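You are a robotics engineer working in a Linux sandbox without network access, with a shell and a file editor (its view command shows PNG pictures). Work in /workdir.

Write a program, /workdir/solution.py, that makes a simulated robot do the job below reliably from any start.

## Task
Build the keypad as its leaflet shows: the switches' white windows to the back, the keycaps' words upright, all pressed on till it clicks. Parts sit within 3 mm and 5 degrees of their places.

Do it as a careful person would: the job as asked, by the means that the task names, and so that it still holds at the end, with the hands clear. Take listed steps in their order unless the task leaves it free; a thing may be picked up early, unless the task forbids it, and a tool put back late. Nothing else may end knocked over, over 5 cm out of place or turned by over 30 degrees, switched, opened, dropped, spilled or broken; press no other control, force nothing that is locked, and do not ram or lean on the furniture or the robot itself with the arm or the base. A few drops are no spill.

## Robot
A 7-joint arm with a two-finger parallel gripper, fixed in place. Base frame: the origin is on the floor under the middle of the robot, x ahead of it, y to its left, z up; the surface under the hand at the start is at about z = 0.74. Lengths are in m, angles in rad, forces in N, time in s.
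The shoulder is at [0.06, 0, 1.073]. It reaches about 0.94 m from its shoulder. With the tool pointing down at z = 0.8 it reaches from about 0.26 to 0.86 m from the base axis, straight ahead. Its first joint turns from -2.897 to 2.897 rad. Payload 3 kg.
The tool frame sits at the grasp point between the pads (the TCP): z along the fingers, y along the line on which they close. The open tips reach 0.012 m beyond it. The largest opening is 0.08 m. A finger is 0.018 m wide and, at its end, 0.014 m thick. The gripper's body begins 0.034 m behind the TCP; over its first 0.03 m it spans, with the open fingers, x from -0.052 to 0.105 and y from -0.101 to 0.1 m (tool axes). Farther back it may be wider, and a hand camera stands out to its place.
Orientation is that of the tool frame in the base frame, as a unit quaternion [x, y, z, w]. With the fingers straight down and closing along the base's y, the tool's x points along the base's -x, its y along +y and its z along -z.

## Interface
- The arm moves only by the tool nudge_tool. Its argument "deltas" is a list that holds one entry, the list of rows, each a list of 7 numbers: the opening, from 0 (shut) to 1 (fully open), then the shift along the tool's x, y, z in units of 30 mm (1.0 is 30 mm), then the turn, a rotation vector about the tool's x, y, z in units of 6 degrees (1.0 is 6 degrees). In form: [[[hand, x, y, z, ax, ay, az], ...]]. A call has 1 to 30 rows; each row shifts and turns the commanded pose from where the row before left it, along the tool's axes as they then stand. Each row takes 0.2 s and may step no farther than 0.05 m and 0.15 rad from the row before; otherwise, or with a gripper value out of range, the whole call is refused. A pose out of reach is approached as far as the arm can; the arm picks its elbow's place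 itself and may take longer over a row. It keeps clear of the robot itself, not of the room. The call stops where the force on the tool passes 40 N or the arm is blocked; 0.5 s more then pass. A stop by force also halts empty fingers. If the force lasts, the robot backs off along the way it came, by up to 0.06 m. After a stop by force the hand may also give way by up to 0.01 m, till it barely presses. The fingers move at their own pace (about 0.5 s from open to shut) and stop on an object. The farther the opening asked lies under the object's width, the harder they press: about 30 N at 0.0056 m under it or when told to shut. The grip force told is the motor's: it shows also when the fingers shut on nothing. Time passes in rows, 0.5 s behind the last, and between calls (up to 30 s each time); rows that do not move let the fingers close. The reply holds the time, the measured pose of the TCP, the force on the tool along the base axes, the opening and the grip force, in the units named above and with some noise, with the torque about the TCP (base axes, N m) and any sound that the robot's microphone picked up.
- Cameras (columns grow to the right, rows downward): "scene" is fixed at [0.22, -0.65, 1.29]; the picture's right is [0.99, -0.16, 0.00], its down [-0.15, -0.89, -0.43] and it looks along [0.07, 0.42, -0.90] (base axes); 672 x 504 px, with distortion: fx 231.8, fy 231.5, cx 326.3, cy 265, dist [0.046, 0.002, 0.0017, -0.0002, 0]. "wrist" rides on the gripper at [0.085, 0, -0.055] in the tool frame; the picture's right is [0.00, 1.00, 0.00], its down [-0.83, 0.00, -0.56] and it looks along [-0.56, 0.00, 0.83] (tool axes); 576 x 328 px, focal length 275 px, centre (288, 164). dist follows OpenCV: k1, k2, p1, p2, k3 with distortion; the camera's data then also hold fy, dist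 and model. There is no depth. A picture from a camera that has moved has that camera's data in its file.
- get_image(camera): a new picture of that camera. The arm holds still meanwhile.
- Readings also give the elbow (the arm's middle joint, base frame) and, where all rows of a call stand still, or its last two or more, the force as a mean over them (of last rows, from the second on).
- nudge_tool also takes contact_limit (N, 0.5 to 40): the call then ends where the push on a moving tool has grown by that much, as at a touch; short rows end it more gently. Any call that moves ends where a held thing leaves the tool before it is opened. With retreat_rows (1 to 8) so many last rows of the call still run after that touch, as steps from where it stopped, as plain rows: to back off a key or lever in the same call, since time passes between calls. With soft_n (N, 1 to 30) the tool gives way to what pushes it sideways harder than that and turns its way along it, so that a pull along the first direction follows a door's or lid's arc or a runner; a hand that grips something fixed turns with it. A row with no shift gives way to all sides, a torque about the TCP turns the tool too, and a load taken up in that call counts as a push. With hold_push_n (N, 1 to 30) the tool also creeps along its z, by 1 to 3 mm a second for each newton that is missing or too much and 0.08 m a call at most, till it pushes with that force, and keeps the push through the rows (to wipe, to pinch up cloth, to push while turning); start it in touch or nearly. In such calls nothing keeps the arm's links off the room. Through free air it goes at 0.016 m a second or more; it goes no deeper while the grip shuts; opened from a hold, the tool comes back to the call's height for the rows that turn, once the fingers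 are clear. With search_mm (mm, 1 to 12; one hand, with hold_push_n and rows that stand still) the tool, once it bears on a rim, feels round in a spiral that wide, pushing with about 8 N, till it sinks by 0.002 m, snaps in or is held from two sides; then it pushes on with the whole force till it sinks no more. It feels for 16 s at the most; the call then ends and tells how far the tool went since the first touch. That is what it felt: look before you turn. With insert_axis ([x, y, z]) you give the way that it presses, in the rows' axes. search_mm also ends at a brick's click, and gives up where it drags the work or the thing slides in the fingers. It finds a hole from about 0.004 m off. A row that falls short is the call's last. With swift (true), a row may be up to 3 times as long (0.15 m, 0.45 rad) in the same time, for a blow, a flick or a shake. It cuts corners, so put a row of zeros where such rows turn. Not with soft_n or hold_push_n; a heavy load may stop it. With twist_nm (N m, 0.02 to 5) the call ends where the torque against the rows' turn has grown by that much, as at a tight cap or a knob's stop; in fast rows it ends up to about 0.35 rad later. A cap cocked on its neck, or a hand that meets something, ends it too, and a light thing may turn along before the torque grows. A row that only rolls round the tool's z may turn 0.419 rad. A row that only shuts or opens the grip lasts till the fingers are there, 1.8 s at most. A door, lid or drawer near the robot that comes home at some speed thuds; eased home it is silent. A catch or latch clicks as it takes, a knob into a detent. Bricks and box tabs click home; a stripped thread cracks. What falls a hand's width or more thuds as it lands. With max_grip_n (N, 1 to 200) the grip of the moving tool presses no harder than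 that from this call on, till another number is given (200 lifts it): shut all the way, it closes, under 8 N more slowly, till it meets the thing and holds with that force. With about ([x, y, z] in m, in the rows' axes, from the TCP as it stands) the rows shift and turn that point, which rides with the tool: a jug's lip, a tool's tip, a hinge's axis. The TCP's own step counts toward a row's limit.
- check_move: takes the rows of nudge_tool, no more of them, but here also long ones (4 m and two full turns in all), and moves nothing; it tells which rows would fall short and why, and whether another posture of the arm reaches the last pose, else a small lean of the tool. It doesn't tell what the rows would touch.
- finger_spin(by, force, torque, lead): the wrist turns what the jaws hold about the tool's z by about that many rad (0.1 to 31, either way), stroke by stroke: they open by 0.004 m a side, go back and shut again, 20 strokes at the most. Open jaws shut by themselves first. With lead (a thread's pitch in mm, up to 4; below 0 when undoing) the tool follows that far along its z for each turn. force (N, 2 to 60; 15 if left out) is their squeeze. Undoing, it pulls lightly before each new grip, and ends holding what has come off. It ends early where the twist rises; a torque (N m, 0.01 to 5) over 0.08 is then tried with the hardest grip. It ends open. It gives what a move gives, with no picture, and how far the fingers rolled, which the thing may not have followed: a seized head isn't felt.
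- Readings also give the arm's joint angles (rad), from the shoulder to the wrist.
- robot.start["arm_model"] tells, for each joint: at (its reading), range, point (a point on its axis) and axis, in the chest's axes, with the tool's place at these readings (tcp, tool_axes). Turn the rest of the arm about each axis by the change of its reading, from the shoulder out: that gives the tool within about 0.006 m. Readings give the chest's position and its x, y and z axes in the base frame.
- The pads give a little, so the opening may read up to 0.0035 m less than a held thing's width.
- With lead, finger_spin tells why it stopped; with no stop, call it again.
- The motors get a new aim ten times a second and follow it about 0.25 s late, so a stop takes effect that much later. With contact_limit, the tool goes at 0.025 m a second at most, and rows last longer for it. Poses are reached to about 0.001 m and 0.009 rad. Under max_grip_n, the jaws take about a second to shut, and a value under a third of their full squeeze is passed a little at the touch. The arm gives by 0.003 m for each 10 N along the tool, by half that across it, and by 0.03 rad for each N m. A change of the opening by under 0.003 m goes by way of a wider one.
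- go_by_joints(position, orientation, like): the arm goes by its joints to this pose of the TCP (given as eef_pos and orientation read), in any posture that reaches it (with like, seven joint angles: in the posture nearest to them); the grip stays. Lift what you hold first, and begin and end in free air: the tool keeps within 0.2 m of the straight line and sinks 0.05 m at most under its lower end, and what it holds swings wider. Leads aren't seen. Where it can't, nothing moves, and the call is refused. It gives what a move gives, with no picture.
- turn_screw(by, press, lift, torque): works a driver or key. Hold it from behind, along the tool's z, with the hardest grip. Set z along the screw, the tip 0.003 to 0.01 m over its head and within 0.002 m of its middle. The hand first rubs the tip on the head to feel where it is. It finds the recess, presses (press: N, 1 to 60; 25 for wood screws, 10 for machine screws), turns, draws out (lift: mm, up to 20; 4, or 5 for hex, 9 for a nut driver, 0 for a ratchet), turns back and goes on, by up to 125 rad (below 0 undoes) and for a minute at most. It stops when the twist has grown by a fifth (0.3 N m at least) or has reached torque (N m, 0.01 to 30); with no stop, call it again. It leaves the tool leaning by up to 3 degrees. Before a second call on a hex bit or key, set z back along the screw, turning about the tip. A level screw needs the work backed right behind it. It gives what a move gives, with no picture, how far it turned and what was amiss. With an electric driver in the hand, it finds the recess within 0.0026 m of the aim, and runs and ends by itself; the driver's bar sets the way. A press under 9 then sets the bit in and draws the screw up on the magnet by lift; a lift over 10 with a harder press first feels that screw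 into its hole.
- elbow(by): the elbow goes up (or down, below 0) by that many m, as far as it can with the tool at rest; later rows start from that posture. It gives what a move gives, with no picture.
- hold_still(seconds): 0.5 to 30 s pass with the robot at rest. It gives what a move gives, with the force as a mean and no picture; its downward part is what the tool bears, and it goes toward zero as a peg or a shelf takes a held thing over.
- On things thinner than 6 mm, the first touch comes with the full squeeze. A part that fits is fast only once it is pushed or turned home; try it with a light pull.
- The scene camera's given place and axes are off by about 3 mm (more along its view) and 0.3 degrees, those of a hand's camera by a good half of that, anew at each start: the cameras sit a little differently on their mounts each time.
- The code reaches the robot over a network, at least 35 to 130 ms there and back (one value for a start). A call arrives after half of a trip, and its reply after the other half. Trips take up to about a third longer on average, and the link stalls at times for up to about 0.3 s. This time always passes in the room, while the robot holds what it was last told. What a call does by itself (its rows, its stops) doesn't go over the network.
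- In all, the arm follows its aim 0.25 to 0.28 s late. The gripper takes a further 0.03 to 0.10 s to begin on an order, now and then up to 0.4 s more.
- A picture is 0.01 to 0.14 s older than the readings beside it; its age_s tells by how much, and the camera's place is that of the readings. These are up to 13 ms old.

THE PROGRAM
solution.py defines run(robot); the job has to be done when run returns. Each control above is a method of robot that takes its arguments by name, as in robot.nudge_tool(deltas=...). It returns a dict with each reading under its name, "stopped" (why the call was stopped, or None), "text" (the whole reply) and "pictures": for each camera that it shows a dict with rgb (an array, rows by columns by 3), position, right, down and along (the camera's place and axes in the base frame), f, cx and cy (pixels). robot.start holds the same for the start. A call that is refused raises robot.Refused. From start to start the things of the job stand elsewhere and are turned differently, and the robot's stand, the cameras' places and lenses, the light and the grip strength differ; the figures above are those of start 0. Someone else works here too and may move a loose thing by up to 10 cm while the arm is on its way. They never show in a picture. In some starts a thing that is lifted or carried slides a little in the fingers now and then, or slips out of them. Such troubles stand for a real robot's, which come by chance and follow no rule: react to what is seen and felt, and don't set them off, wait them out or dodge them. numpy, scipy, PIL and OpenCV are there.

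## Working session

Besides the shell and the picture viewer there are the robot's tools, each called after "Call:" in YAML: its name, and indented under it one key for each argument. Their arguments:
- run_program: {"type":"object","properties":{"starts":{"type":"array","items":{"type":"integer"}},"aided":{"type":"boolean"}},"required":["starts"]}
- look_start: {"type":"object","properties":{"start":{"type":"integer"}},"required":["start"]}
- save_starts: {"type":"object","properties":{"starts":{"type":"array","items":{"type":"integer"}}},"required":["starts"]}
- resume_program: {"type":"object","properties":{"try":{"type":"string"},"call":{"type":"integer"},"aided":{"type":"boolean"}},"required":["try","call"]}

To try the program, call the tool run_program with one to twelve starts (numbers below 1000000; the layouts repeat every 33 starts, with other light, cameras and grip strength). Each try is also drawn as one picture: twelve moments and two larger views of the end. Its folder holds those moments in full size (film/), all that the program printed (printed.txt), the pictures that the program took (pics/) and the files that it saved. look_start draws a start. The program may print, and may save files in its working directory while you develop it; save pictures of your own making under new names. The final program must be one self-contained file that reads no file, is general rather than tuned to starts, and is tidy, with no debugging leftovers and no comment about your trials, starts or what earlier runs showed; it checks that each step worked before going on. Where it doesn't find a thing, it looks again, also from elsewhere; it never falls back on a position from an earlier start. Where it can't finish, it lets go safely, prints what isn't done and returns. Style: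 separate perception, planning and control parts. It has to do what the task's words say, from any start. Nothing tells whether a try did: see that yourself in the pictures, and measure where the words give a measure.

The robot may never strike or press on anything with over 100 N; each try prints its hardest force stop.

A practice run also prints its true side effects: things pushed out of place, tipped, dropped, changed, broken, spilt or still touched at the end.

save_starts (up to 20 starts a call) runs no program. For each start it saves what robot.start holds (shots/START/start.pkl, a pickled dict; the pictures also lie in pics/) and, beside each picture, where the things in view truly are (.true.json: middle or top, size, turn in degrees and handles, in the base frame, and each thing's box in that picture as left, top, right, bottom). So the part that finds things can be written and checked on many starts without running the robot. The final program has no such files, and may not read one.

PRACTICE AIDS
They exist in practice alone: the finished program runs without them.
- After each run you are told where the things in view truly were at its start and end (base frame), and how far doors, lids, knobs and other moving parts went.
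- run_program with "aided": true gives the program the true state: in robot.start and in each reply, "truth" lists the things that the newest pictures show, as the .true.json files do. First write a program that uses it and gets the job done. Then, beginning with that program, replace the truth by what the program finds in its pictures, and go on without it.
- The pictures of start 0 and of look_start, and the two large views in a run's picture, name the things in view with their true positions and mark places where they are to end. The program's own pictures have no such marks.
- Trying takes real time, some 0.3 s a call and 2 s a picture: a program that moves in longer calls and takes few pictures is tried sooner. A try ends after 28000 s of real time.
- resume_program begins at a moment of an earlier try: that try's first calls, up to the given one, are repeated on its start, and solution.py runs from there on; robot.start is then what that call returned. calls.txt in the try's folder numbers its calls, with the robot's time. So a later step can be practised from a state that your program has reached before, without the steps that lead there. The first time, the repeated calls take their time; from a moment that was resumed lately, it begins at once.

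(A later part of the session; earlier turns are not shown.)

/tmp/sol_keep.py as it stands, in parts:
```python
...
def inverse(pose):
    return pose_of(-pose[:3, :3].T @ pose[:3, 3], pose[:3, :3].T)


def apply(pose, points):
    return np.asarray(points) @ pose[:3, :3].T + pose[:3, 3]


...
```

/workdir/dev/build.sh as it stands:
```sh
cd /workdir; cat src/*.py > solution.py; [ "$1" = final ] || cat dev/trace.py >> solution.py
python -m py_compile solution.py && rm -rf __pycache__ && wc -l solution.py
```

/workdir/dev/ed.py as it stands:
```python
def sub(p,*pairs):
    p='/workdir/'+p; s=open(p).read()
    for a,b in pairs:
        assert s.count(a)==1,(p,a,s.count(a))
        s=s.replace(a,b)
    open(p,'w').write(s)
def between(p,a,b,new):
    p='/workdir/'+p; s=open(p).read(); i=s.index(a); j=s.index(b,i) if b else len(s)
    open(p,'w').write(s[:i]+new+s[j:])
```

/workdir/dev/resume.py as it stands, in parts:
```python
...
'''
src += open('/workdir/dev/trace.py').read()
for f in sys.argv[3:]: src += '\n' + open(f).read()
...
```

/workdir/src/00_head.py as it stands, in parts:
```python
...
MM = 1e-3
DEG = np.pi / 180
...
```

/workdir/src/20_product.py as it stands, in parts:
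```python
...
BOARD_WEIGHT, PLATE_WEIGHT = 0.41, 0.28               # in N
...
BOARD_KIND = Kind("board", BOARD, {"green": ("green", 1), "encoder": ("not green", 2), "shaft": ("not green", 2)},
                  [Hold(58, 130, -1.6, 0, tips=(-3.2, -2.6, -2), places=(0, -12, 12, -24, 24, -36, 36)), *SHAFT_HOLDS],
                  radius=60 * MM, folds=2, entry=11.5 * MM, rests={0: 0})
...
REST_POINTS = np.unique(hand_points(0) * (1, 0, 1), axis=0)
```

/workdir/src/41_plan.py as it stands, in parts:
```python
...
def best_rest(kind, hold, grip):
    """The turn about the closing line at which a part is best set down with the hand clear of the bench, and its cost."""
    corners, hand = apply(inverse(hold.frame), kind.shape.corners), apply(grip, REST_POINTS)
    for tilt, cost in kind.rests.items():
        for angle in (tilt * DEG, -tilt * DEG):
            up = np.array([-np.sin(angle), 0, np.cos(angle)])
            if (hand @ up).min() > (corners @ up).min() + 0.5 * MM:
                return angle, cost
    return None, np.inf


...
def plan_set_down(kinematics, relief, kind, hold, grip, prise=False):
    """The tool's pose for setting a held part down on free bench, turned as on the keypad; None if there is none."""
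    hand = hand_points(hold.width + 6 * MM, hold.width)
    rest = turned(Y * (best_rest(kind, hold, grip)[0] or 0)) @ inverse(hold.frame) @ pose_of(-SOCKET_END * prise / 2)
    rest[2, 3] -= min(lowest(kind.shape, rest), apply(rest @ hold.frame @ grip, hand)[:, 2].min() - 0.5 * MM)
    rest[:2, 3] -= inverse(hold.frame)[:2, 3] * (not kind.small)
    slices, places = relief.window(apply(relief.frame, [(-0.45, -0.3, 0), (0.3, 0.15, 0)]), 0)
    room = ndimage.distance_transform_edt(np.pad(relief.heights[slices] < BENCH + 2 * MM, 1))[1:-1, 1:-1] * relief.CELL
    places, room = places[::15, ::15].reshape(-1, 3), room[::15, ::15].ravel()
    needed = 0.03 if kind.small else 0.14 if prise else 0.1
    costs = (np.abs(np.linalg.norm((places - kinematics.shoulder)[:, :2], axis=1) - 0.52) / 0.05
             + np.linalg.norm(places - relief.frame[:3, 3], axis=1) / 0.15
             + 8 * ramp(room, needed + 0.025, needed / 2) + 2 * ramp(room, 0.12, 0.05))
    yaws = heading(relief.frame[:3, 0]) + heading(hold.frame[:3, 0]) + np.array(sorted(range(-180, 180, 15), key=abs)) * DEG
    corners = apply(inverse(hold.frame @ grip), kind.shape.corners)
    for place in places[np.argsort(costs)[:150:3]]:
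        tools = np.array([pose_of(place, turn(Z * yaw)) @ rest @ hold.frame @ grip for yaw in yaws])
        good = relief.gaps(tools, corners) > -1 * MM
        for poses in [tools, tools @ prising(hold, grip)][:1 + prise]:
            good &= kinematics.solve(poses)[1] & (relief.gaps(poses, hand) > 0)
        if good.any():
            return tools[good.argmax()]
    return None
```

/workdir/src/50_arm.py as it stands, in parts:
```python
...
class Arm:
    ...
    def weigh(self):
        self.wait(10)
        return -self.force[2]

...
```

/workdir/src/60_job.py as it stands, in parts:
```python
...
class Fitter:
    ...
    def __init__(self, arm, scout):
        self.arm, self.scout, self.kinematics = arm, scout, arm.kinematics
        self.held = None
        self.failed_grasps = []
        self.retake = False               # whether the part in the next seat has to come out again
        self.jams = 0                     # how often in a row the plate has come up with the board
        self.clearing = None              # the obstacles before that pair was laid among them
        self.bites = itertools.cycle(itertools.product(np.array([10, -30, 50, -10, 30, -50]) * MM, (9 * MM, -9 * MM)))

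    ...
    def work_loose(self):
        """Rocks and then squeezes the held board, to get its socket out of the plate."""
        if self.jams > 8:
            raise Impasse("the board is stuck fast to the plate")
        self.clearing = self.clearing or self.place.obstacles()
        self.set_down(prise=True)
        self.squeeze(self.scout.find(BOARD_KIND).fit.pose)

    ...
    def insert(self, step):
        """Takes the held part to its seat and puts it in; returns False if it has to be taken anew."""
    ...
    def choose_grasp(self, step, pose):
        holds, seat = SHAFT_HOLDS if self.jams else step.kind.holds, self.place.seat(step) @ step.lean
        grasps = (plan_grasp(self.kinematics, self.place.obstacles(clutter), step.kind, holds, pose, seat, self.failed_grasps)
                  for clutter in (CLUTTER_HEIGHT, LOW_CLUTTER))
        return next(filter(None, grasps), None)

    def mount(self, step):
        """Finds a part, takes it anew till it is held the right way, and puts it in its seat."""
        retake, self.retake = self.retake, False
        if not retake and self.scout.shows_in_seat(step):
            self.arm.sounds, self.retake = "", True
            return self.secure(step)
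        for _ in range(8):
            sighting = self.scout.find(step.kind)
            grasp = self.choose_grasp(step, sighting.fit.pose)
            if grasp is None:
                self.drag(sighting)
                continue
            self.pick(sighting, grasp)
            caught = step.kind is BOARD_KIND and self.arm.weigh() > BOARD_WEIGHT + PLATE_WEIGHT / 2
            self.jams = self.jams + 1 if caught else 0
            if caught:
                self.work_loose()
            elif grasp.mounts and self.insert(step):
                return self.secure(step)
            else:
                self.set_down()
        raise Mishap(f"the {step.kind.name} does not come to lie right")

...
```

View /workdir/runs/094_start90/film.png

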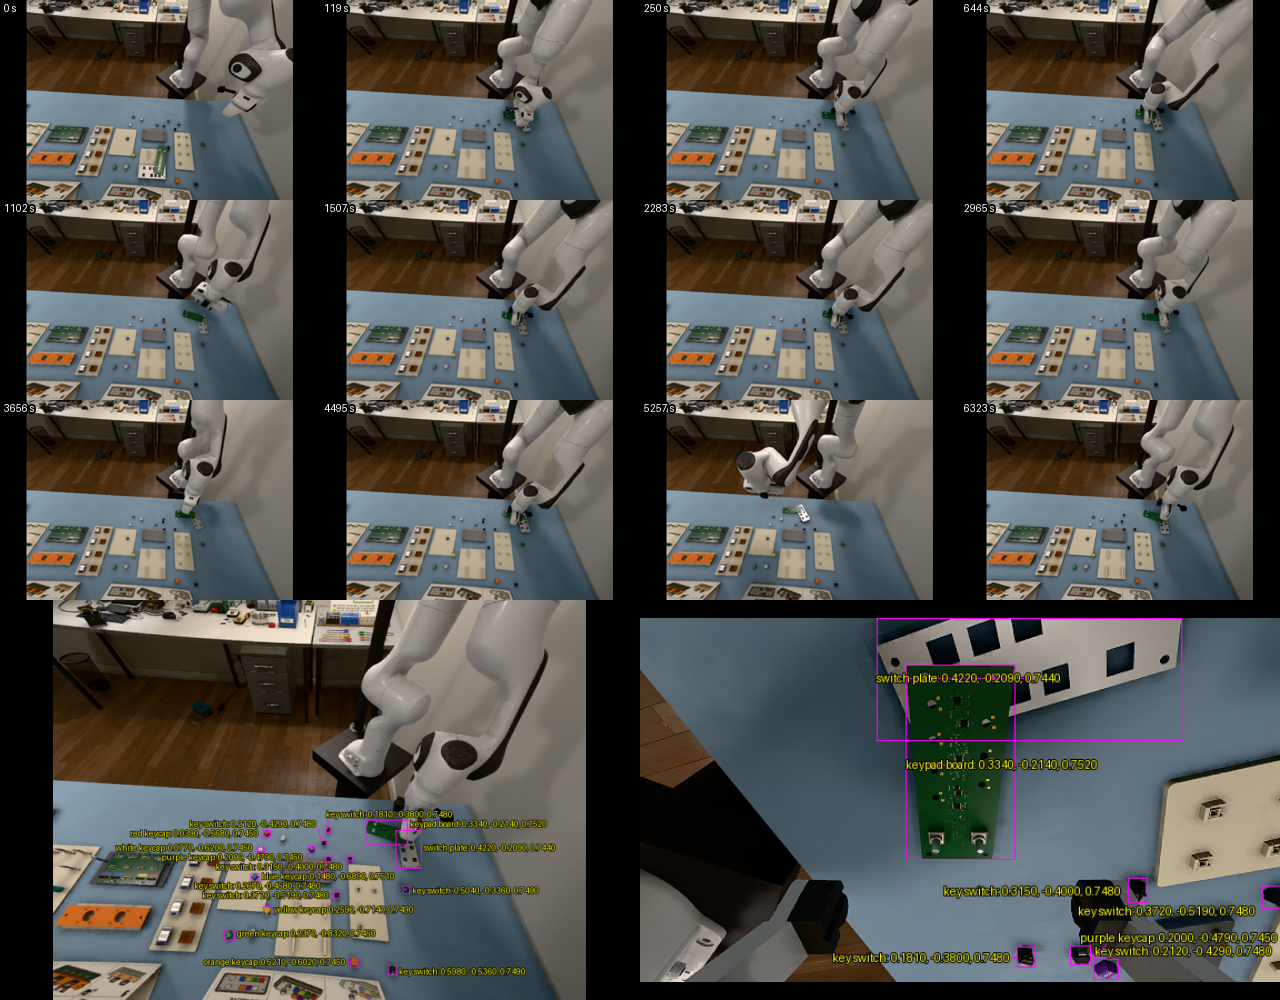

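```bash
cd /workdir && for d in runs/093_start* runs/094_start81 runs/094_start78; do echo $d $(grep WEIGHT $d/log.txt | awk '{print $NF}'); done; cat src/10_geom.py src/40_kin.py
```

```text
runs/093_start79 0.71 0.76 0.43 0.42
runs/093_start81 0.74 0.44 0.43
runs/093_start96 0.71 0.70 0.68 0.73 0.41 0.44
runs/093_start97 0.79 0.30 0.38
runs/094_start81 0.83 0.30 0.35
runs/094_start78 0.72 0.85 0.82 0.66 0.74 0.63 0.76 0.64 0.79
# ======================================================================================
# Geometry
# ======================================================================================

def pose_of(position=(0, 0, 0), axes=None):
    pose = np.eye(4)
    pose[:3, 3] = position
    if axes is not None:
        pose[:3, :3] = axes
    return pose


def turn(vector):
    """The rotation matrix of a rotation vector."""
    return cv2.Rodrigues(np.asarray(vector, float))[0]


def turn_vector(axes):
    return Rotation.from_matrix(axes[:3, :3]).as_rotvec()


def turn_between(direction, other):
    """The shortest rotation vector that takes one unit vector to another."""
    axis = np.cross(direction, other)
    return unit(axis) * np.arctan2(np.linalg.norm(axis), direction @ other)


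def turned(vector, about=(0, 0, 0)):
    """The pose that turns things about a point."""
    return pose_of(about - turn(vector) @ about, turn(vector))


def inverse(pose):
    return pose_of(-pose[:3, :3].T @ pose[:3, 3], pose[:3, :3].T)


def apply(pose, points):
    return np.asarray(points) @ pose[:3, :3].T + pose[:3, 3]


def shifted(pose, offset):
    return pose_of(pose[:3, 3] + offset, pose[:3, :3])


def stepped(pose, step):
    """The pose after a shift step[:3] and a turn step[3:] in its own axes."""
    return pose @ pose_of(step[:3], turn(step[3:]))


def step_between(pose, other):
    change = inverse(pose) @ other
    return np.r_[change[:3, 3], turn_vector(change)]


def unit(vector):
    return vector / (np.linalg.norm(vector, axis=-1, keepdims=True) + 1e-12)


def ramp(values, zero, one):
    """Goes from 0 to 1 as the values go from one level to another."""
    return np.clip((values - zero) / (one - zero), 0, 1)


def heading(vector):
    return np.arctan2(vector[1], vector[0])


def wrapped(angle):
    return (angle + np.pi) % (2 * np.pi) - np.pi


def tilt_of(pose):
    return np.arccos(np.clip(pose[2, 2], -1, 1))


def levelled(pose):
    return pose_of(pose[:3, 3], turn(turn_between(pose[:3, 2], Z)) @ pose[:3, :3])


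def square(width, depth=None, at=(0, 0)):
    corners = np.array([(1, 1), (-1, 1), (-1, -1), (1, -1)]) * (width, depth or width) / 2
    return corners + at


def circle(diameter, at=(0, 0), count=16):
    angles = np.arange(count) * 2 * np.pi / count
    return np.c_[np.cos(angles), np.sin(angles)] * diameter / 2 + at


def rounded(width, depth, radius):
    arc = np.linspace(0, np.pi / 2, 5)
    return np.vstack([centre + radius * np.c_[np.cos(arc + k * np.pi / 2), np.sin(arc + k * np.pi / 2)]
                      for k, centre in enumerate(square(width - 2 * radius, depth - 2 * radius))])


class Solid:
    """A convex solid between two level outlines (given in mm, anticlockwise)."""

    def __init__(self, material, outline, bottom, top=None, top_outline=None):
        self.material, self.given = material, (outline, bottom, top, top_outline)
        self.flat = top is None
        top = bottom + 0.02 if self.flat else top
        top_outline = outline if top_outline is None else top_outline
        count = len(outline)
        low = np.c_[outline, np.full(count, bottom)] * MM
        high = np.c_[top_outline, np.full(count, top)] * MM
        self.corners = np.vstack([low, high])
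        normals = np.vstack([unit(np.cross(np.roll(low, -1, 0) - low, high - low)), -Z, Z])
        self.planes = np.c_[normals, -(normals * np.vstack([low, low[0], high[0]])).sum(1)]
        self.edges = []                   # from, to, the two faces, whether it is a mere facet line
        for i in range(count):
            j = (i + 1) % count
            self.edges.append((high[i], high[j], i, count + 1, False))
            if not self.flat:
                self.edges.append((low[i], low[j], i, count, False))
                self.edges.append((low[j], high[j], i, j, count > 6))

    def moved(self, offset):
        shift = offset / MM
        return Solid(self.material, *(None if value is None else value + by
                                      for value, by in zip(self.given, (shift[:2], shift[2], shift[2], shift[:2]))))


class Shape:
    """A thing made of convex solids, with points strung along all their edges."""

    def __init__(self, solids, spacing=1.0):
        self.solids = solids
        self.materials = np.array([solid.material for solid in solids] + ["outside"])
        self.corners = np.vstack([solid.corners for solid in solids])
        self.planes = np.vstack([solid.planes for solid in solids])
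        self.first_face = np.cumsum([0] + [len(solid.planes) for solid in solids])[:-1]
        rows = []
        for solid, first in zip(solids, self.first_face):
            for start, end, face, other, facet in solid.edges:
                count = max(1, int(np.linalg.norm(end - start) / (spacing * MM) + 0.37))
                rows += [(*(start + (end - start) * (k + 0.5) / count), *unit(end - start),
                          first + face, first + other, facet) for k in range(count)]
        rows = np.array(rows)
        self.points, self.tangents = rows[:, :3], rows[:, 3:6]
        self.faces, self.facet = rows[:, 6:8].astype(int), rows[:, 8] > 0

    def cast(self, eye, rays):
        """For rays from one eye or one each: how far they get, and which solid they meet (-1: none)."""
        slope = rays @ self.planes[:, :3].T
        reach = -(eye @ self.planes[:, :3].T + self.planes[:, 3]) / np.where(slope == 0, 1e-12, slope)
        enter = np.maximum.reduceat(np.where(slope < 0, reach, 0), self.first_face, axis=1)
        leave = np.minimum.reduceat(np.where(slope >= 0, reach, np.inf), self.first_face, axis=1)
        depth = np.where(enter < leave, enter, np.inf)
        nearest = depth.min(1)
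        return nearest, np.where(np.isfinite(nearest), depth.argmin(1), -1)

    def clearance(self, points):
        """A lower bound on each point's distance from the shape; below 0 inside it."""
        height = points @ self.planes[:, :3].T + self.planes[:, 3]
        return np.maximum.reduceat(height, self.first_face, axis=1).min(1)

    def patches(self, spacing):
        """The surface in small pieces: their middles, normals times areas, and materials."""
        low, high = self.corners.min(0), self.corners.max(0)
        owner = np.searchsorted(self.first_face, np.arange(len(self.planes)), "right") - 1
        pieces = []
        for axis, side in itertools.product(range(3), (1, -1)):
            counts = np.where(np.arange(3) == axis, 1, np.ceil((high - low) / spacing)).astype(int)
            cell, way = (high - low) / counts, np.eye(3)[axis] * side
            eyes = low + (np.indices(counts).reshape(3, -1).T + 0.5) * cell - way
            depth, solid = self.cast(eyes, way[None])
            points, solid = (eyes + np.nan_to_num(depth, posinf=0)[:, None] * way)[solid >= 0], solid[solid >= 0]
            height = np.where(owner == solid[:, None], points @ self.planes[:, :3].T + self.planes[:, 3], -1)
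            normals = self.planes[height.argmax(1), :3]
            areas = np.abs(normals @ way) * cell.prod() / cell[axis]
            pieces.append((points, normals * areas[:, None], self.materials[solid]))
        return [np.concatenate(column) for column in zip(*pieces)]

# ======================================================================================
# Planning
# ======================================================================================

def tool_down(facing):
    """The axes of a tool that points down while its camera looks towards a heading."""
    return turn(Z * facing) @ np.diag([-1.0, 1.0, -1.0])


class Kinematics:
    """The arm's joints for given poses of the tool, and paths that suit them."""

    MARGIN = 0.1
    STRAIGHTEST_ELBOW = 0.66
    UPRIGHT = np.array([0, 0, 1, 0, 0.5, 0, 0])     # how much each joint is to stay near zero

    def __init__(self, start):
        model = start["arm_model"]
        chest = pose_of(start["chest position"], np.array(start["chest axes"]).T)
        self.rest = np.array(model["at"])
        self.points = apply(chest, model["point"])
        self.axes = unit(np.array(model["axis"]) @ chest[:3, :3].T)
        self.tool = chest @ pose_of(model["tcp"], np.array(model["tool_axes"]).T)
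        self.shoulder = self.points[0] * (1, 1, 0)
        self.low, self.high = (np.array(model["range"]) + (self.MARGIN, -self.MARGIN)).T
        self.low[3] = self.STRAIGHTEST_ELBOW
        self.middle_roll = (self.low[6] + self.high[6]) / 2

    def forward(self, joints):
        """For rows of joint angles: the tool's poses, and a point on and the direction of each axis."""
        carried, points, axes = np.eye(4)[None], [], []
        for angles, point, axis in zip((joints - self.rest).T, self.points, self.axes):
            link = np.tile(np.eye(4), (len(joints), 1, 1))
            link[:, :3, :3] = Rotation.from_rotvec(np.outer(angles, axis)).as_matrix()
            link[:, :3, 3] = point - link[:, :3, :3] @ point
            carried = carried @ link
            points.append(carried[:, :3, :3] @ point + carried[:, :3, 3])
            axes.append(carried[:, :3, :3] @ axis)
        return carried @ self.tool, np.stack(points, 1), np.stack(axes, 1)

    def within_reach(self, poses):
        """A quick test of whether the stretched arm gets its wrist to where each pose needs it."""
        shoulder, elbow, wrist = self.points[[1, 3, 5]]
        offset = apply(inverse(self.tool), wrist)
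        local = np.einsum("nji,nj->ni", poses[:, :3, :3], shoulder - poses[:, :3, 3])
        needed = np.hypot(np.hypot(*local[:, :2].T) - np.hypot(*offset[:2]), local[:, 2] - offset[2])
        return needed < np.linalg.norm(elbow - shoulder) + np.linalg.norm(wrist - elbow)

    def solve(self, poses):
        """The joint angles for each pose, elbow up, and whether the arm gets there with room to spare."""
        poses = np.reshape(poses, (-1, 4, 4))
        joints = np.tile([0, 0.5, 0, 1.9, 0, 0.8, 0.0], (len(poses), 1))
        joints[:, 0] = heading((poses[:, :3, 3] - 0.2 * poses[:, :3, 2] - self.shoulder).T)
        change = self.forward(joints)[0][:, :3, :3].mT @ poses[:, :3, :3]
        joints[:, 6] = np.arctan2(change[:, 1, 0] - change[:, 0, 1], change[:, 0, 0] + change[:, 1, 1])
        for pull in np.r_[np.full(8, 0.01), np.zeros(6)]:
            reached, points, axes = self.forward(joints)
            error = np.c_[poses[:, :3, 3] - reached[:, :3, 3],
                          Rotation.from_matrix(poses[:, :3, :3] @ reached[:, :3, :3].mT).as_rotvec() * 0.3]
            slopes = np.concatenate([np.cross(axes, reached[:, None, :3, 3] - points), axes * 0.3], 2)
            weights = pull * self.UPRIGHT ** 2
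            step = np.linalg.solve(slopes @ slopes.mT + np.diag(weights + 1e-4),
                                   slopes @ error[..., None] - (weights * joints)[..., None])[..., 0]
            joints += step / np.maximum(1, np.abs(step).max(1, keepdims=True) / 0.5)
            joints[:, 3] = np.maximum(joints[:, 3], self.low[3] - 0.1)
        joints[:, 6] = wrapped(joints[:, 6] - self.middle_roll) + self.middle_roll
        fits = ((joints > self.low) & (joints < self.high)).all(1)
        fits &= np.abs(self.twists(poses) + self.middle_roll) < self.high[6] - self.middle_roll
        return joints, fits & (np.abs(error).max(1) < 0.5 * MM)

    def twists(self, poses):
        """How far the camera, were the tool set plumb, would face away from straight outward."""
        across, along = poses[..., :3, 0], poses[..., :3, 2]
        plumb = across + across[..., 2:] / (1 - along[..., 2:]) * (along - Z)
        return wrapped(heading(-plumb.T) - heading((poses[..., :3, 3] - self.shoulder).T) + self.middle_roll) - self.middle_roll

    def polar(self, pose):
        """A pose as bearing, distance, height, twist and lean, all as the shoulder sees them."""
        place = pose[:3, 3] - self.shoulder
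        lean = turn_between(-Z, turn(-Z * heading(place)) @ pose[:3, 2])
        return np.r_[heading(place), np.hypot(*place[:2]), place[2], self.twists(pose), lean[:2]]

    def from_polar(self, bearing, distance, height, twist, *lean):
        around = turn(Z * bearing)
        return pose_of(self.shoulder + around @ (distance, 0, height), around @ turn([*lean, 0]) @ tool_down(twist))

    def sweep(self, start, end):
        """Poses that lead round the shoulder, with the wrist rolling the way that its joint allows."""
        first, last = self.polar(start), self.polar(end)
        change = np.abs(last - first)
        count = int(max(np.linalg.norm(change[:3] * (0.8, 1, 1)) / 0.038, (change[0] + np.linalg.norm(change[3:])) / 0.125))
        return [self.from_polar(*values) for values in np.linspace(first, last, count + 2)]
```

```bash
cd /workdir && cat > /tmp/e.py <<'EOF'
import sys
sys.path.insert(0,'/workdir/dev')
from ed import *
sub('src/41_plan.py',
('''    """The turn about the closing line at which a part is best set down with the hand clear of the bench, and its cost."""
    corners, hand = apply(inverse(hold.frame), kind.shape.corners), apply(grip, REST_POINTS)
    for tilt, cost in kind.rests.items():
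        for angle in (tilt * DEG, -tilt * DEG):
            up = np.array([-np.sin(angle), 0, np.cos(angle)])
            if (hand @ up).min() > (corners @ up).min() + 0.5 * MM:
                return angle, cost
    return None, np.inf
''','''    """The turn about the closing line at which a part is best set down, and its cost: infinite if the hand gets down first."""
    corners, hand, drops = apply(inverse(hold.frame), kind.shape.corners), apply(grip, REST_POINTS), {}
    for tilt, cost in kind.rests.items():
        for angle in (tilt * DEG, -tilt * DEG):
            up = np.array([-np.sin(angle), 0, np.cos(angle)])
            drops[angle] = (corners @ up).min() - (hand @ up).min()
            if drops[angle] < -0.5 * MM:
                return angle, cost
    return min(drops, key=drops.get), np.inf
'''),
("(best_rest(kind, hold, grip)[0] or 0))", "best_rest(kind, hold, grip)[0])"))
sub('src/60_job.py',
('''        self.jams = 0                     # how often in a row the plate has come up with the board
''','''        self.caught, self.jams = False, 0  # whether the plate last came up with the board, and how often it has
'''),
('''        if self.jams > 8:
''','''        self.jams += 1
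        if self.jams > 8:
'''),
("SHAFT_HOLDS if self.jams else", "SHAFT_HOLDS if self.caught else"),
('''            caught = step.kind is BOARD_KIND and self.arm.weigh() > BOARD_WEIGHT + PLATE_WEIGHT / 2
            self.jams = self.jams + 1 if caught else 0
            if caught:
''','''            self.caught = step.kind is BOARD_KIND and self.arm.weigh() > BOARD_WEIGHT + PLATE_WEIGHT / 2
            if self.caught:
'''))
EOF
python /tmp/e.py && sh dev/build.sh && grep -n "best_rest" src/*.py | head; sed -n 1,400p src/32_parts.py
```

```text
2117 solution.py
src/41_plan.py:118:def best_rest(kind, hold, grip):
src/41_plan.py:147:                       + best_rest(kind, hold, grip)[1]), grip, False
src/41_plan.py:246:    rest = turned(Y * best_rest(kind, hold, grip)[0]) @ inverse(hold.frame) @ pose_of(-SOCKET_END * prise / 2)


def level_grid(frame, xs, ys, cell):
    """Points in rows and columns on the plane of a frame."""
    return apply(frame, np.stack(np.meshgrid(np.arange(*xs, cell), np.arange(*ys, cell), [0]), -1)[:, :, 0])


def from_above(views, grid, material):
    """For each view: how much a grid's points look like a material, and whether it shows them."""
    return np.array([(view.sample(view.project(grid), view.likeness(material)),
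                      view.sample(view.project(grid), np.float32(view.clear))) for view in views]).swapaxes(0, 1)


def bench_bearing(view, shoulder):
    """The direction from the shoulder to the middle of the blue bench before it, as a view of the room shows it."""
    grid = level_grid(pose_of(shoulder + BENCH * Z), (-0.62, 0.62), (-0.62, 0.62), 0.01)
    red, _, blue = np.log(view.rgb + 20).transpose(2, 0, 1)
    near = view.inside(view.project(grid)) & (np.linalg.norm((grid - shoulder)[..., :2], axis=2) < 0.62)
    blueness = view.sample(view.project(grid), blue - red)[near]
    return heading((grid[near] - shoulder)[blueness > np.percentile(blueness, 90) - 0.12].sum(0))


def find_leaflet(views, frame):
    """The pose of the leaflet's foot: where, behind the keypad, the bench stops showing."""
    foot = np.ones((24, 240), np.float32)
    foot[8:, 15:-15], foot[14:, :15], foot[14:, -15:] = -1, 0, 0
    best = (-np.inf, None)
    for yaw in np.arange(-6, 6.1, 1.5) * DEG:
        trial = frame @ turned(Z * yaw)
        grid = level_grid(trial, (-0.36, 0.36), (0.13, 0.4), 2 * MM)
        bench, shown = from_above(views, grid, "bench")
        _, match, _, (column, row) = cv2.minMaxLoc(cv2.matchTemplate((bench * shown).max(0) - 0.25, foot, cv2.TM_CCORR))
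        best = max(best, (match, pose_of(grid[row + 8, column + 120], trial[:3, :3])), key=lambda pair: pair[0])
    return best[1]


def floor_heights(views, grid, without=()):
    """The heights of bench, trays and other things on a grid; NaN where no view shows it.

    Shapes to do without are replaced by the floor around them.
    """
    levels = {"bench": 0, "cream": TRAY_HEIGHT}
    cell = np.linalg.norm(grid[0, 1] - grid[0, 0])
    free = np.array([view.clear & ~view.covered(without, 3) for view in views])
    floors = {material: free & [view.likeness(material) > 0.5 for view in views] for material in levels}

    def votes(masks, level):
        return sum(view.sample(view.project(grid + level * Z), np.float32(mask)) for view, mask in zip(views, masks))

    def wide(mask, least):
        return cv2.morphologyEx(np.uint8(mask), cv2.MORPH_OPEN, disc(least / cell)) > 0

    heights = np.full(grid.shape[:2], np.nan)
    for material, level in reversed(levels.items()):
        heights[wide(votes(floors[material], level) > 0.5, 5 * MM)] = level
    other = wide((votes(free, 0) > 0.5) & np.isnan(heights), 7 * MM)
    for level in (9 * MM, 9 * MM + TRAY_HEIGHT):          # the floor shows under a switch, which stands on its pin
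        other |= wide(votes(free & ~floors["bench"] & ~floors["cream"], level) > 0.6 * votes(free, level) + 0.1, 8 * MM)
    if not np.isnan(heights).all():
        heights = heights[tuple(ndimage.distance_transform_edt(np.isnan(heights), return_distances=False, return_indices=True))]
    heights[cv2.dilate(np.uint8(other), disc(5 * MM / cell)) > 0] = CLUTTER_HEIGHT
    return np.where(votes([view.clear for view in views], 0) > 0.5, heights + BENCH, np.nan)


def spots(kind, views, grid, rises):
    """Where on a grid, raised by one of some heights, the views show a blob like a part's: (strength, place)."""
    width = kind.radius / np.linalg.norm(grid[0, 1] - grid[0, 0])
    sums, counts = np.zeros((2, len(rises), *grid.shape[:2]))
    for view in views:
        shown = np.float32(view.clear & ~view.ignored)
        layer = np.maximum.reduce([view.likeness(kind.looks[material][0]) for material in kind.looks
                                   if kind.looks[material][0] in (*HUES, "black", "white", "steel")])
        layer = cv2.morphologyEx(layer, cv2.MORPH_OPEN, np.ones((4, 4))) * shown
        for index, rise in enumerate(rises):
            pixels = view.project(grid + rise * Z)
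            weight = ramp(cv2.GaussianBlur(view.sample(pixels, shown), (0, 0), width / 2), 0.5, 0.9)
            level = view.sample(pixels, layer)
            sums[index] += weight * (cv2.GaussianBlur(level, (0, 0), width / 2) - cv2.GaussianBlur(level, (0, 0), 1.5 * width))
            counts[index] += weight
    strength = sums / (counts + 0.3)
    best = strength.max(0)
    peaks = np.argwhere((best == ndimage.maximum_filter(best, int(3 * width))) & (best > 0.06))
    return sorted(((best[row, column], grid[row, column] + rises[strength[:, row, column].argmax()] * Z)
                   for row, column in peaks), key=lambda spot: -spot[0])


@cache
def skin(kind):
    """A part's surface by its materials: the pieces' middles and weighted normals."""
    points, normals, materials = kind.shape.patches(1.25 * MM if kind.small else 4 * MM)
    return [(material, points[materials == material], weight * normals[materials == material])
            for material, (_, weight) in kind.looks.items()]


def skyward(poses, eyes, normals):
    """For each pose and piece of a shiny part: whether it mirrors the grey ceiling to the eye, from 0 to 1."""
    rays, ups, normals = -unit(eyes), poses[:, 2, :3], unit(normals)
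    return ramp((rays * ups).sum(1, keepdims=True) - 2 * (rays @ normals.T) * (ups @ normals.T), -0.2, 0.3)


def ribbing(material, relative, grain):
    """How well the grain on a knob, in poses relative to the camera, agrees with ribs along its knurl and plain ends."""
    axes, middles = relative[:, :3, 2], relative[:, :3, 3]
    x, y = unit(axes[:, :2] - middles[:, :2] * axes[:, 2:] / middles[:, 2:]).T[..., None]
    return grain[..., 0] * (x * x - y * y) + grain[..., 1] * 2 * x * y if material == "knurl" else -np.linalg.norm(grain, axis=2)


def overlap(kind, poses, views):
    """For each pose of a part: how much of its picture agrees with the views' colours, and how large that is."""
    total, whole = np.zeros(len(poses)), 0
    for view in views:
        relative = inverse(view.pose) @ poses
        eyes = -np.einsum("nji,nj->ni", relative[:, :3, :3], relative[:, :3, 3])
        for material, points, normals in skin(kind):
            local = points @ relative[:, :3, :3].mT + relative[:, None, :3, 3]
            pixels = view.focal * local[..., :2] / local[..., 2:] + view.centre
            areas = np.maximum(eyes @ normals.T - (points * normals).sum(1), 0) / local[..., 2] ** 3
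            evidence = view.sample(pixels, view.evidence(kind.looks[material][0]))
            if kind is KNOB_KIND:
                areas *= skyward(poses, eyes, normals) + 0.05
                evidence += 0.7 * ribbing(material, relative, view.sample(pixels, view.grain))
            total += (areas * evidence).sum(1)
            whole += areas.sum(1)
    return total, whole


def share_shown(kind, pose, views):
    """The overlap of one pose, from -1 to 1."""
    total, whole = overlap(kind, pose[None], views)
    return total[0] / whole[0]


def lowest(shape, poses):
    return (poses[..., 2, :3] @ shape.corners.T).min(-1) + poses[..., 2, 3]


def agreement(kind, poses, views):
    """The overlap, less what a pose loses by sinking into the bench."""
    total, whole = overlap(kind, poses, views)
    return total - whole * ramp(BENCH - lowest(kind.shape, poses), 0.5 * MM, 8 * MM)


@cache
def attitudes(kind):
    """Rotations that cover, in steps of some 15 degrees, the ways in which a part may lie."""
    step, steepest = (15 * DEG, np.pi) if kind.small else (10 * DEG, 25 * DEG)
    return np.array([turn(Z * yaw) @ turn(X * tilt) @ turn(Z * spin)
                     for tilt in np.arange(0, steepest + 1e-6, step)
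                     for yaw in np.arange(0, 2 * np.pi, step) if tilt or not yaw
                     for spin in np.arange(0, 2 * np.pi / kind.folds, step)])


def variants(kind, pose):
    """The poses that give a part the same outline."""
    if kind is KNOB_KIND:
        return [pose, pose @ turned(X * np.pi)]
    return [pose @ turned(Z * 2 * np.pi * k / kind.folds) for k in range(kind.folds)]


def distinct(kind, poses, scores, count):
    """The best-scoring poses of those that differ clearly from each other."""
    chosen, scores = [], scores.copy()
    while len(chosen) < count and scores.max() > -np.inf:
        chosen.append(poses[scores.argmax()])
        alike = poses[:, :3, 2] @ chosen[-1][:3, 2] > np.cos(14 * DEG)
        spin = np.arctan2(*(poses[:, :3, 0] @ chosen[-1][:3, 1::-1]).T)
        scores[alike & (np.abs(wrapped(spin * kind.folds)) / kind.folds < 14 * DEG)] = -np.inf
    return np.array(chosen)


def climbed(kind, poses, views, freedom, rounds=10, tries=24):
    """Improves each pose's overlap by random steps that grow ever smaller."""
    random = np.random.default_rng(0)
    for size in np.geomspace(1, 0.2, rounds):
        steps = random.normal(size=(len(poses), tries, 6)) * size * freedom * np.repeat([kind.radius / 12, 6 * DEG], 3)
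        steps[:, 0] = 0
        moves = np.tile(np.eye(4), (len(poses), tries, 1, 1))
        moves[..., :3, :3] = Rotation.from_rotvec(steps[..., 3:].reshape(-1, 3)).as_matrix().reshape(-1, tries, 3, 3)
        moves[..., :3, 3] = steps[..., :3]
        trials = poses[:, None] @ moves
        scores = agreement(kind, trials.reshape(-1, 4, 4), views).reshape(-1, tries)
        poses = trials[np.arange(len(poses)), scores.argmax(1)]
    return poses, scores.max(1)


def merit(kind, fit, views):
    """How well a fitted pose explains the views by edges, colours and marks, and how likely it is."""
    marks = word_match(kind.word, fit.pose, views) if kind.word else bore_match(fit.pose, views) / 2 if kind is KNOB_KIND else 0
    return (fit.score + 0.7 * share_shown(kind, fit.pose, views) + 0.4 * marks
            - ramp(BENCH - lowest(kind.shape, fit.pose), 0.8 * MM, 8 * MM) - 0.06 * ramp(tilt_of(fit.pose), 0, 6 * DEG))


def locate(kind, views, place, hiding=()):
    """The pose of a part that lies about a place, and its edge score."""
    tumbled = np.array([pose for axes in attitudes(kind) for pose in variants(kind, pose_of(place, axes))[:1 if kind.word else 4]])
    tumbled[:, 2, 3] += np.maximum(BENCH - lowest(kind.shape, tumbled), 0)
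    level = tumbled[tumbled[:, 2, 2] > 0.999]
    level[:, 2, 3] -= lowest(kind.shape, level)
    offsets = np.linspace(-0.6, 0.6, 7) * kind.radius
    groups = [(tumbled, RIGID, 22, 5)] + [
        (np.array([shifted(pose, (x, y, BENCH + floor)) for pose in level for x in offsets for y in offsets]), ON_LEVEL, 2, 1)
        for floor in (0, TRAY_HEIGHT, RAIL_HEIGHT)]
    fits = []
    for poses, freedom, many, few in groups:
        poses = distinct(kind, poses, agreement(kind, poses, views), many)
        for pose in distinct(kind, *climbed(kind, poses, views, freedom), few):
            for variant in variants(kind, pose):
                loose = LEVEL if kind.small and freedom is ON_LEVEL else RIGID
                fit = fit_shape(kind.shape, variant, views, (4, 3, 2, 1.5), loose, hiding=hiding)
                if kind.small and loose is RIGID and tilt_of(fit.pose) < 8 * DEG:
                    fit = fit_shape(kind.shape, levelled(fit.pose), views, (2, 1.5), LEVEL, hiding=hiding)
                fits.append(fit)
    return max(fits, key=lambda fit: merit(kind, fit, views))


LETTER_WIDTHS = {"I": 0.28, "J": 0.56, "L": 0.61, "T": 0.61, "E": 0.67, "P": 0.67, "S": 0.67, "Y": 0.67, "O": 0.78, "W": 0.94}
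WORD_CELL = 0.125 * MM


@cache
def lettering(word):
    """A word as it stands on its keycap, seen from above."""
    widths = [LETTER_WIDTHS.get(letter, 0.72) for letter in word]
    size, letters = WORD_LENGTH / WORD_CELL / (sum(widths) - 0.08), []
    for letter, width in zip(word, widths):
        ink = cv2.putText(np.zeros((160, 160), np.uint8), letter, (20, 130), cv2.FONT_HERSHEY_SIMPLEX, 4, 255, 18)
        left, top, across, down = cv2.boundingRect(ink)
        ink = cv2.resize(ink[top:top + down, left:left + across], (int(100 * width) - 10, 70), interpolation=cv2.INTER_AREA)
        letters.append(np.pad(ink, ((15, 15), (5, 5))))
    line = cv2.resize(np.pad(np.hstack(letters), ((0, 0), (10, 10))), None, fx=size / 100, fy=size / 100, interpolation=cv2.INTER_AREA)
    return line.astype(np.float32) * (-1 if word in DARK_WORDS else 1)


def word_match(word, pose, views):
    """How well a keycap's top shows its word upright."""
    ink = lettering(word)
    half = (np.array(ink.shape[::-1]) + 8) / 2 * WORD_CELL
    top = level_grid(shifted(pose, CAP_TOP * pose[:3, 2]), (-half[0], half[0]), (-half[1], half[1]), WORD_CELL)[::-1]
    matches, weights = [0], [1e-3]
    for view in views:
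        pixels, towards = view.project(top), view.pose[:3, 3] - pose[:3, 3]
        if unit(towards) @ pose[:3, 2] > 0.3 and view.sample(pixels, np.float32(view.clear)).min() > 0.5:
            scale = np.linalg.norm([pixels[0, 8] - pixels[0, 0], pixels[8, 0] - pixels[0, 0]], axis=1) / 8
            blurred = cv2.GaussianBlur(ink, (0, 0), sigmaX=0.75 / scale[0], sigmaY=0.75 / scale[1])
            matches.append(cv2.matchTemplate(view.sample(pixels).mean(2), blurred, cv2.TM_CCOEFF_NORMED).max())
            weights.append(scale.prod() ** 2 * 1e4)
    return np.average(matches, weights=weights)


def bore_match(pose, views):
    """How surely a knob's ends show the bore at its bottom and none at its top, from -1 to 1."""
    signs, weights = [0], [0.05]
    square_round = level_grid(np.eye(4), (-6 * MM, 6.1 * MM), (-6 * MM, 6.1 * MM), 0.5 * MM)
    radii = np.linalg.norm(square_round, axis=2)
    for view, side in itertools.product(views, (-1, 1)):
        facing = side * unit(view.pose[:3, 3] - pose[:3, 3]) @ pose[:3, 2]
        pixels = view.project(apply(pose, square_round + side * KNOB_END * Z))
        if facing > 0.25 and view.sample(pixels, np.float32(view.clear)).min() > 0.5:
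            seen = np.log(view.sample(pixels).mean(2) + 30)
            middle, rim = seen[radii < 3.5 * MM], seen[(radii > 4.5 * MM) & (radii < 7 * MM)]
            marked = ramp(np.sqrt(np.mean((middle - rim.mean()) ** 2)) - rim.std(), 0.02, 0.08)
            signs.append(side * (1 - 2 * marked) - 2 * ramp(rim.std(), 0.08, 0.2))
            weights.append(facing ** 2)
    return np.average(signs, weights=weights)


def roughness(shape, pose, views):
    """By what share the brightness typically changes from pixel to pixel within a shape's outline."""
    slopes = [np.hypot(*np.gradient(np.log(view.rgb.mean(2) + 30)))[cv2.erode(np.uint8(view.covered([(shape, pose)], 0)), disc(5)) > 0]
              for view in views]
    return np.median(np.concatenate([*slopes, [0]])) * views[0].camera.blur


def conviction(kind, fit, views):
    """Above 1 where the views leave no doubt of a part and of the way it is turned; below 0 where it is something else."""
    signs = [(fit.score - 0.25) / 0.2, (share_shown(kind, fit.pose, views) + 0.1) / 0.3]
    if kind.word:
        signs.append((0.135 - roughness(kind.shape, fit.pose, views)) / 0.045)
    if tilt_of(fit.pose) < 10 * DEG:
        own, *others = (merit(kind, Fit(pose, fit_shape(kind.shape, pose, views, (1.5,), FIXED).score), views)
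                        for pose in variants(kind, fit.pose))
        signs.append(0.3 + (own - max(others, default=0)) / 0.05)
        if kind.word:
            signs.append((word_match(kind.word, fit.pose, views) - 0.35) / 0.25)
    elif kind is KNOB_KIND:
        signs.append((fit.score - 0.37) / 0.17)
    elif kind.double:
        signs.append((fit.score - locate(kind.double, views, fit.pose[:3, 3]).score) / 0.08)
    return min(signs)


def fit_at_seat(step, keypad, count, views):
    """The fit of a step's part in or just over its seat on the keypad, so many steps on; None if it is not there."""
    others = [(other.kind.shape, keypad @ other.seat) for other in STEPS[:count] if other is not step and other.kind.small
              and np.linalg.norm((other.seat - step.seat)[:3, 3]) < 0.04 and other.seat[2, 3] >= step.seat[2, 3]]
    freedom = np.array([2e-4, 2e-4, 1, 0.02, 0.02, 0.02])
    fit = fit_shape(step.kind.shape, keypad @ step.seat, views, (6, 4, 3, 2, 1.5), freedom, hiding=others)
    return fit if fit.score > 0.28 and share_shown(step.kind, fit.pose, views) > 0.2 else None


def rise_of(step, keypad, count, views):
    """How far from the level of its seat the views show a step's part; infinite if it is not there."""
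    fit = fit_at_seat(step, keypad, count, views)
    return abs(fit.pose[2, 3] - (keypad @ step.seat)[2, 3]) if fit else np.inf
```

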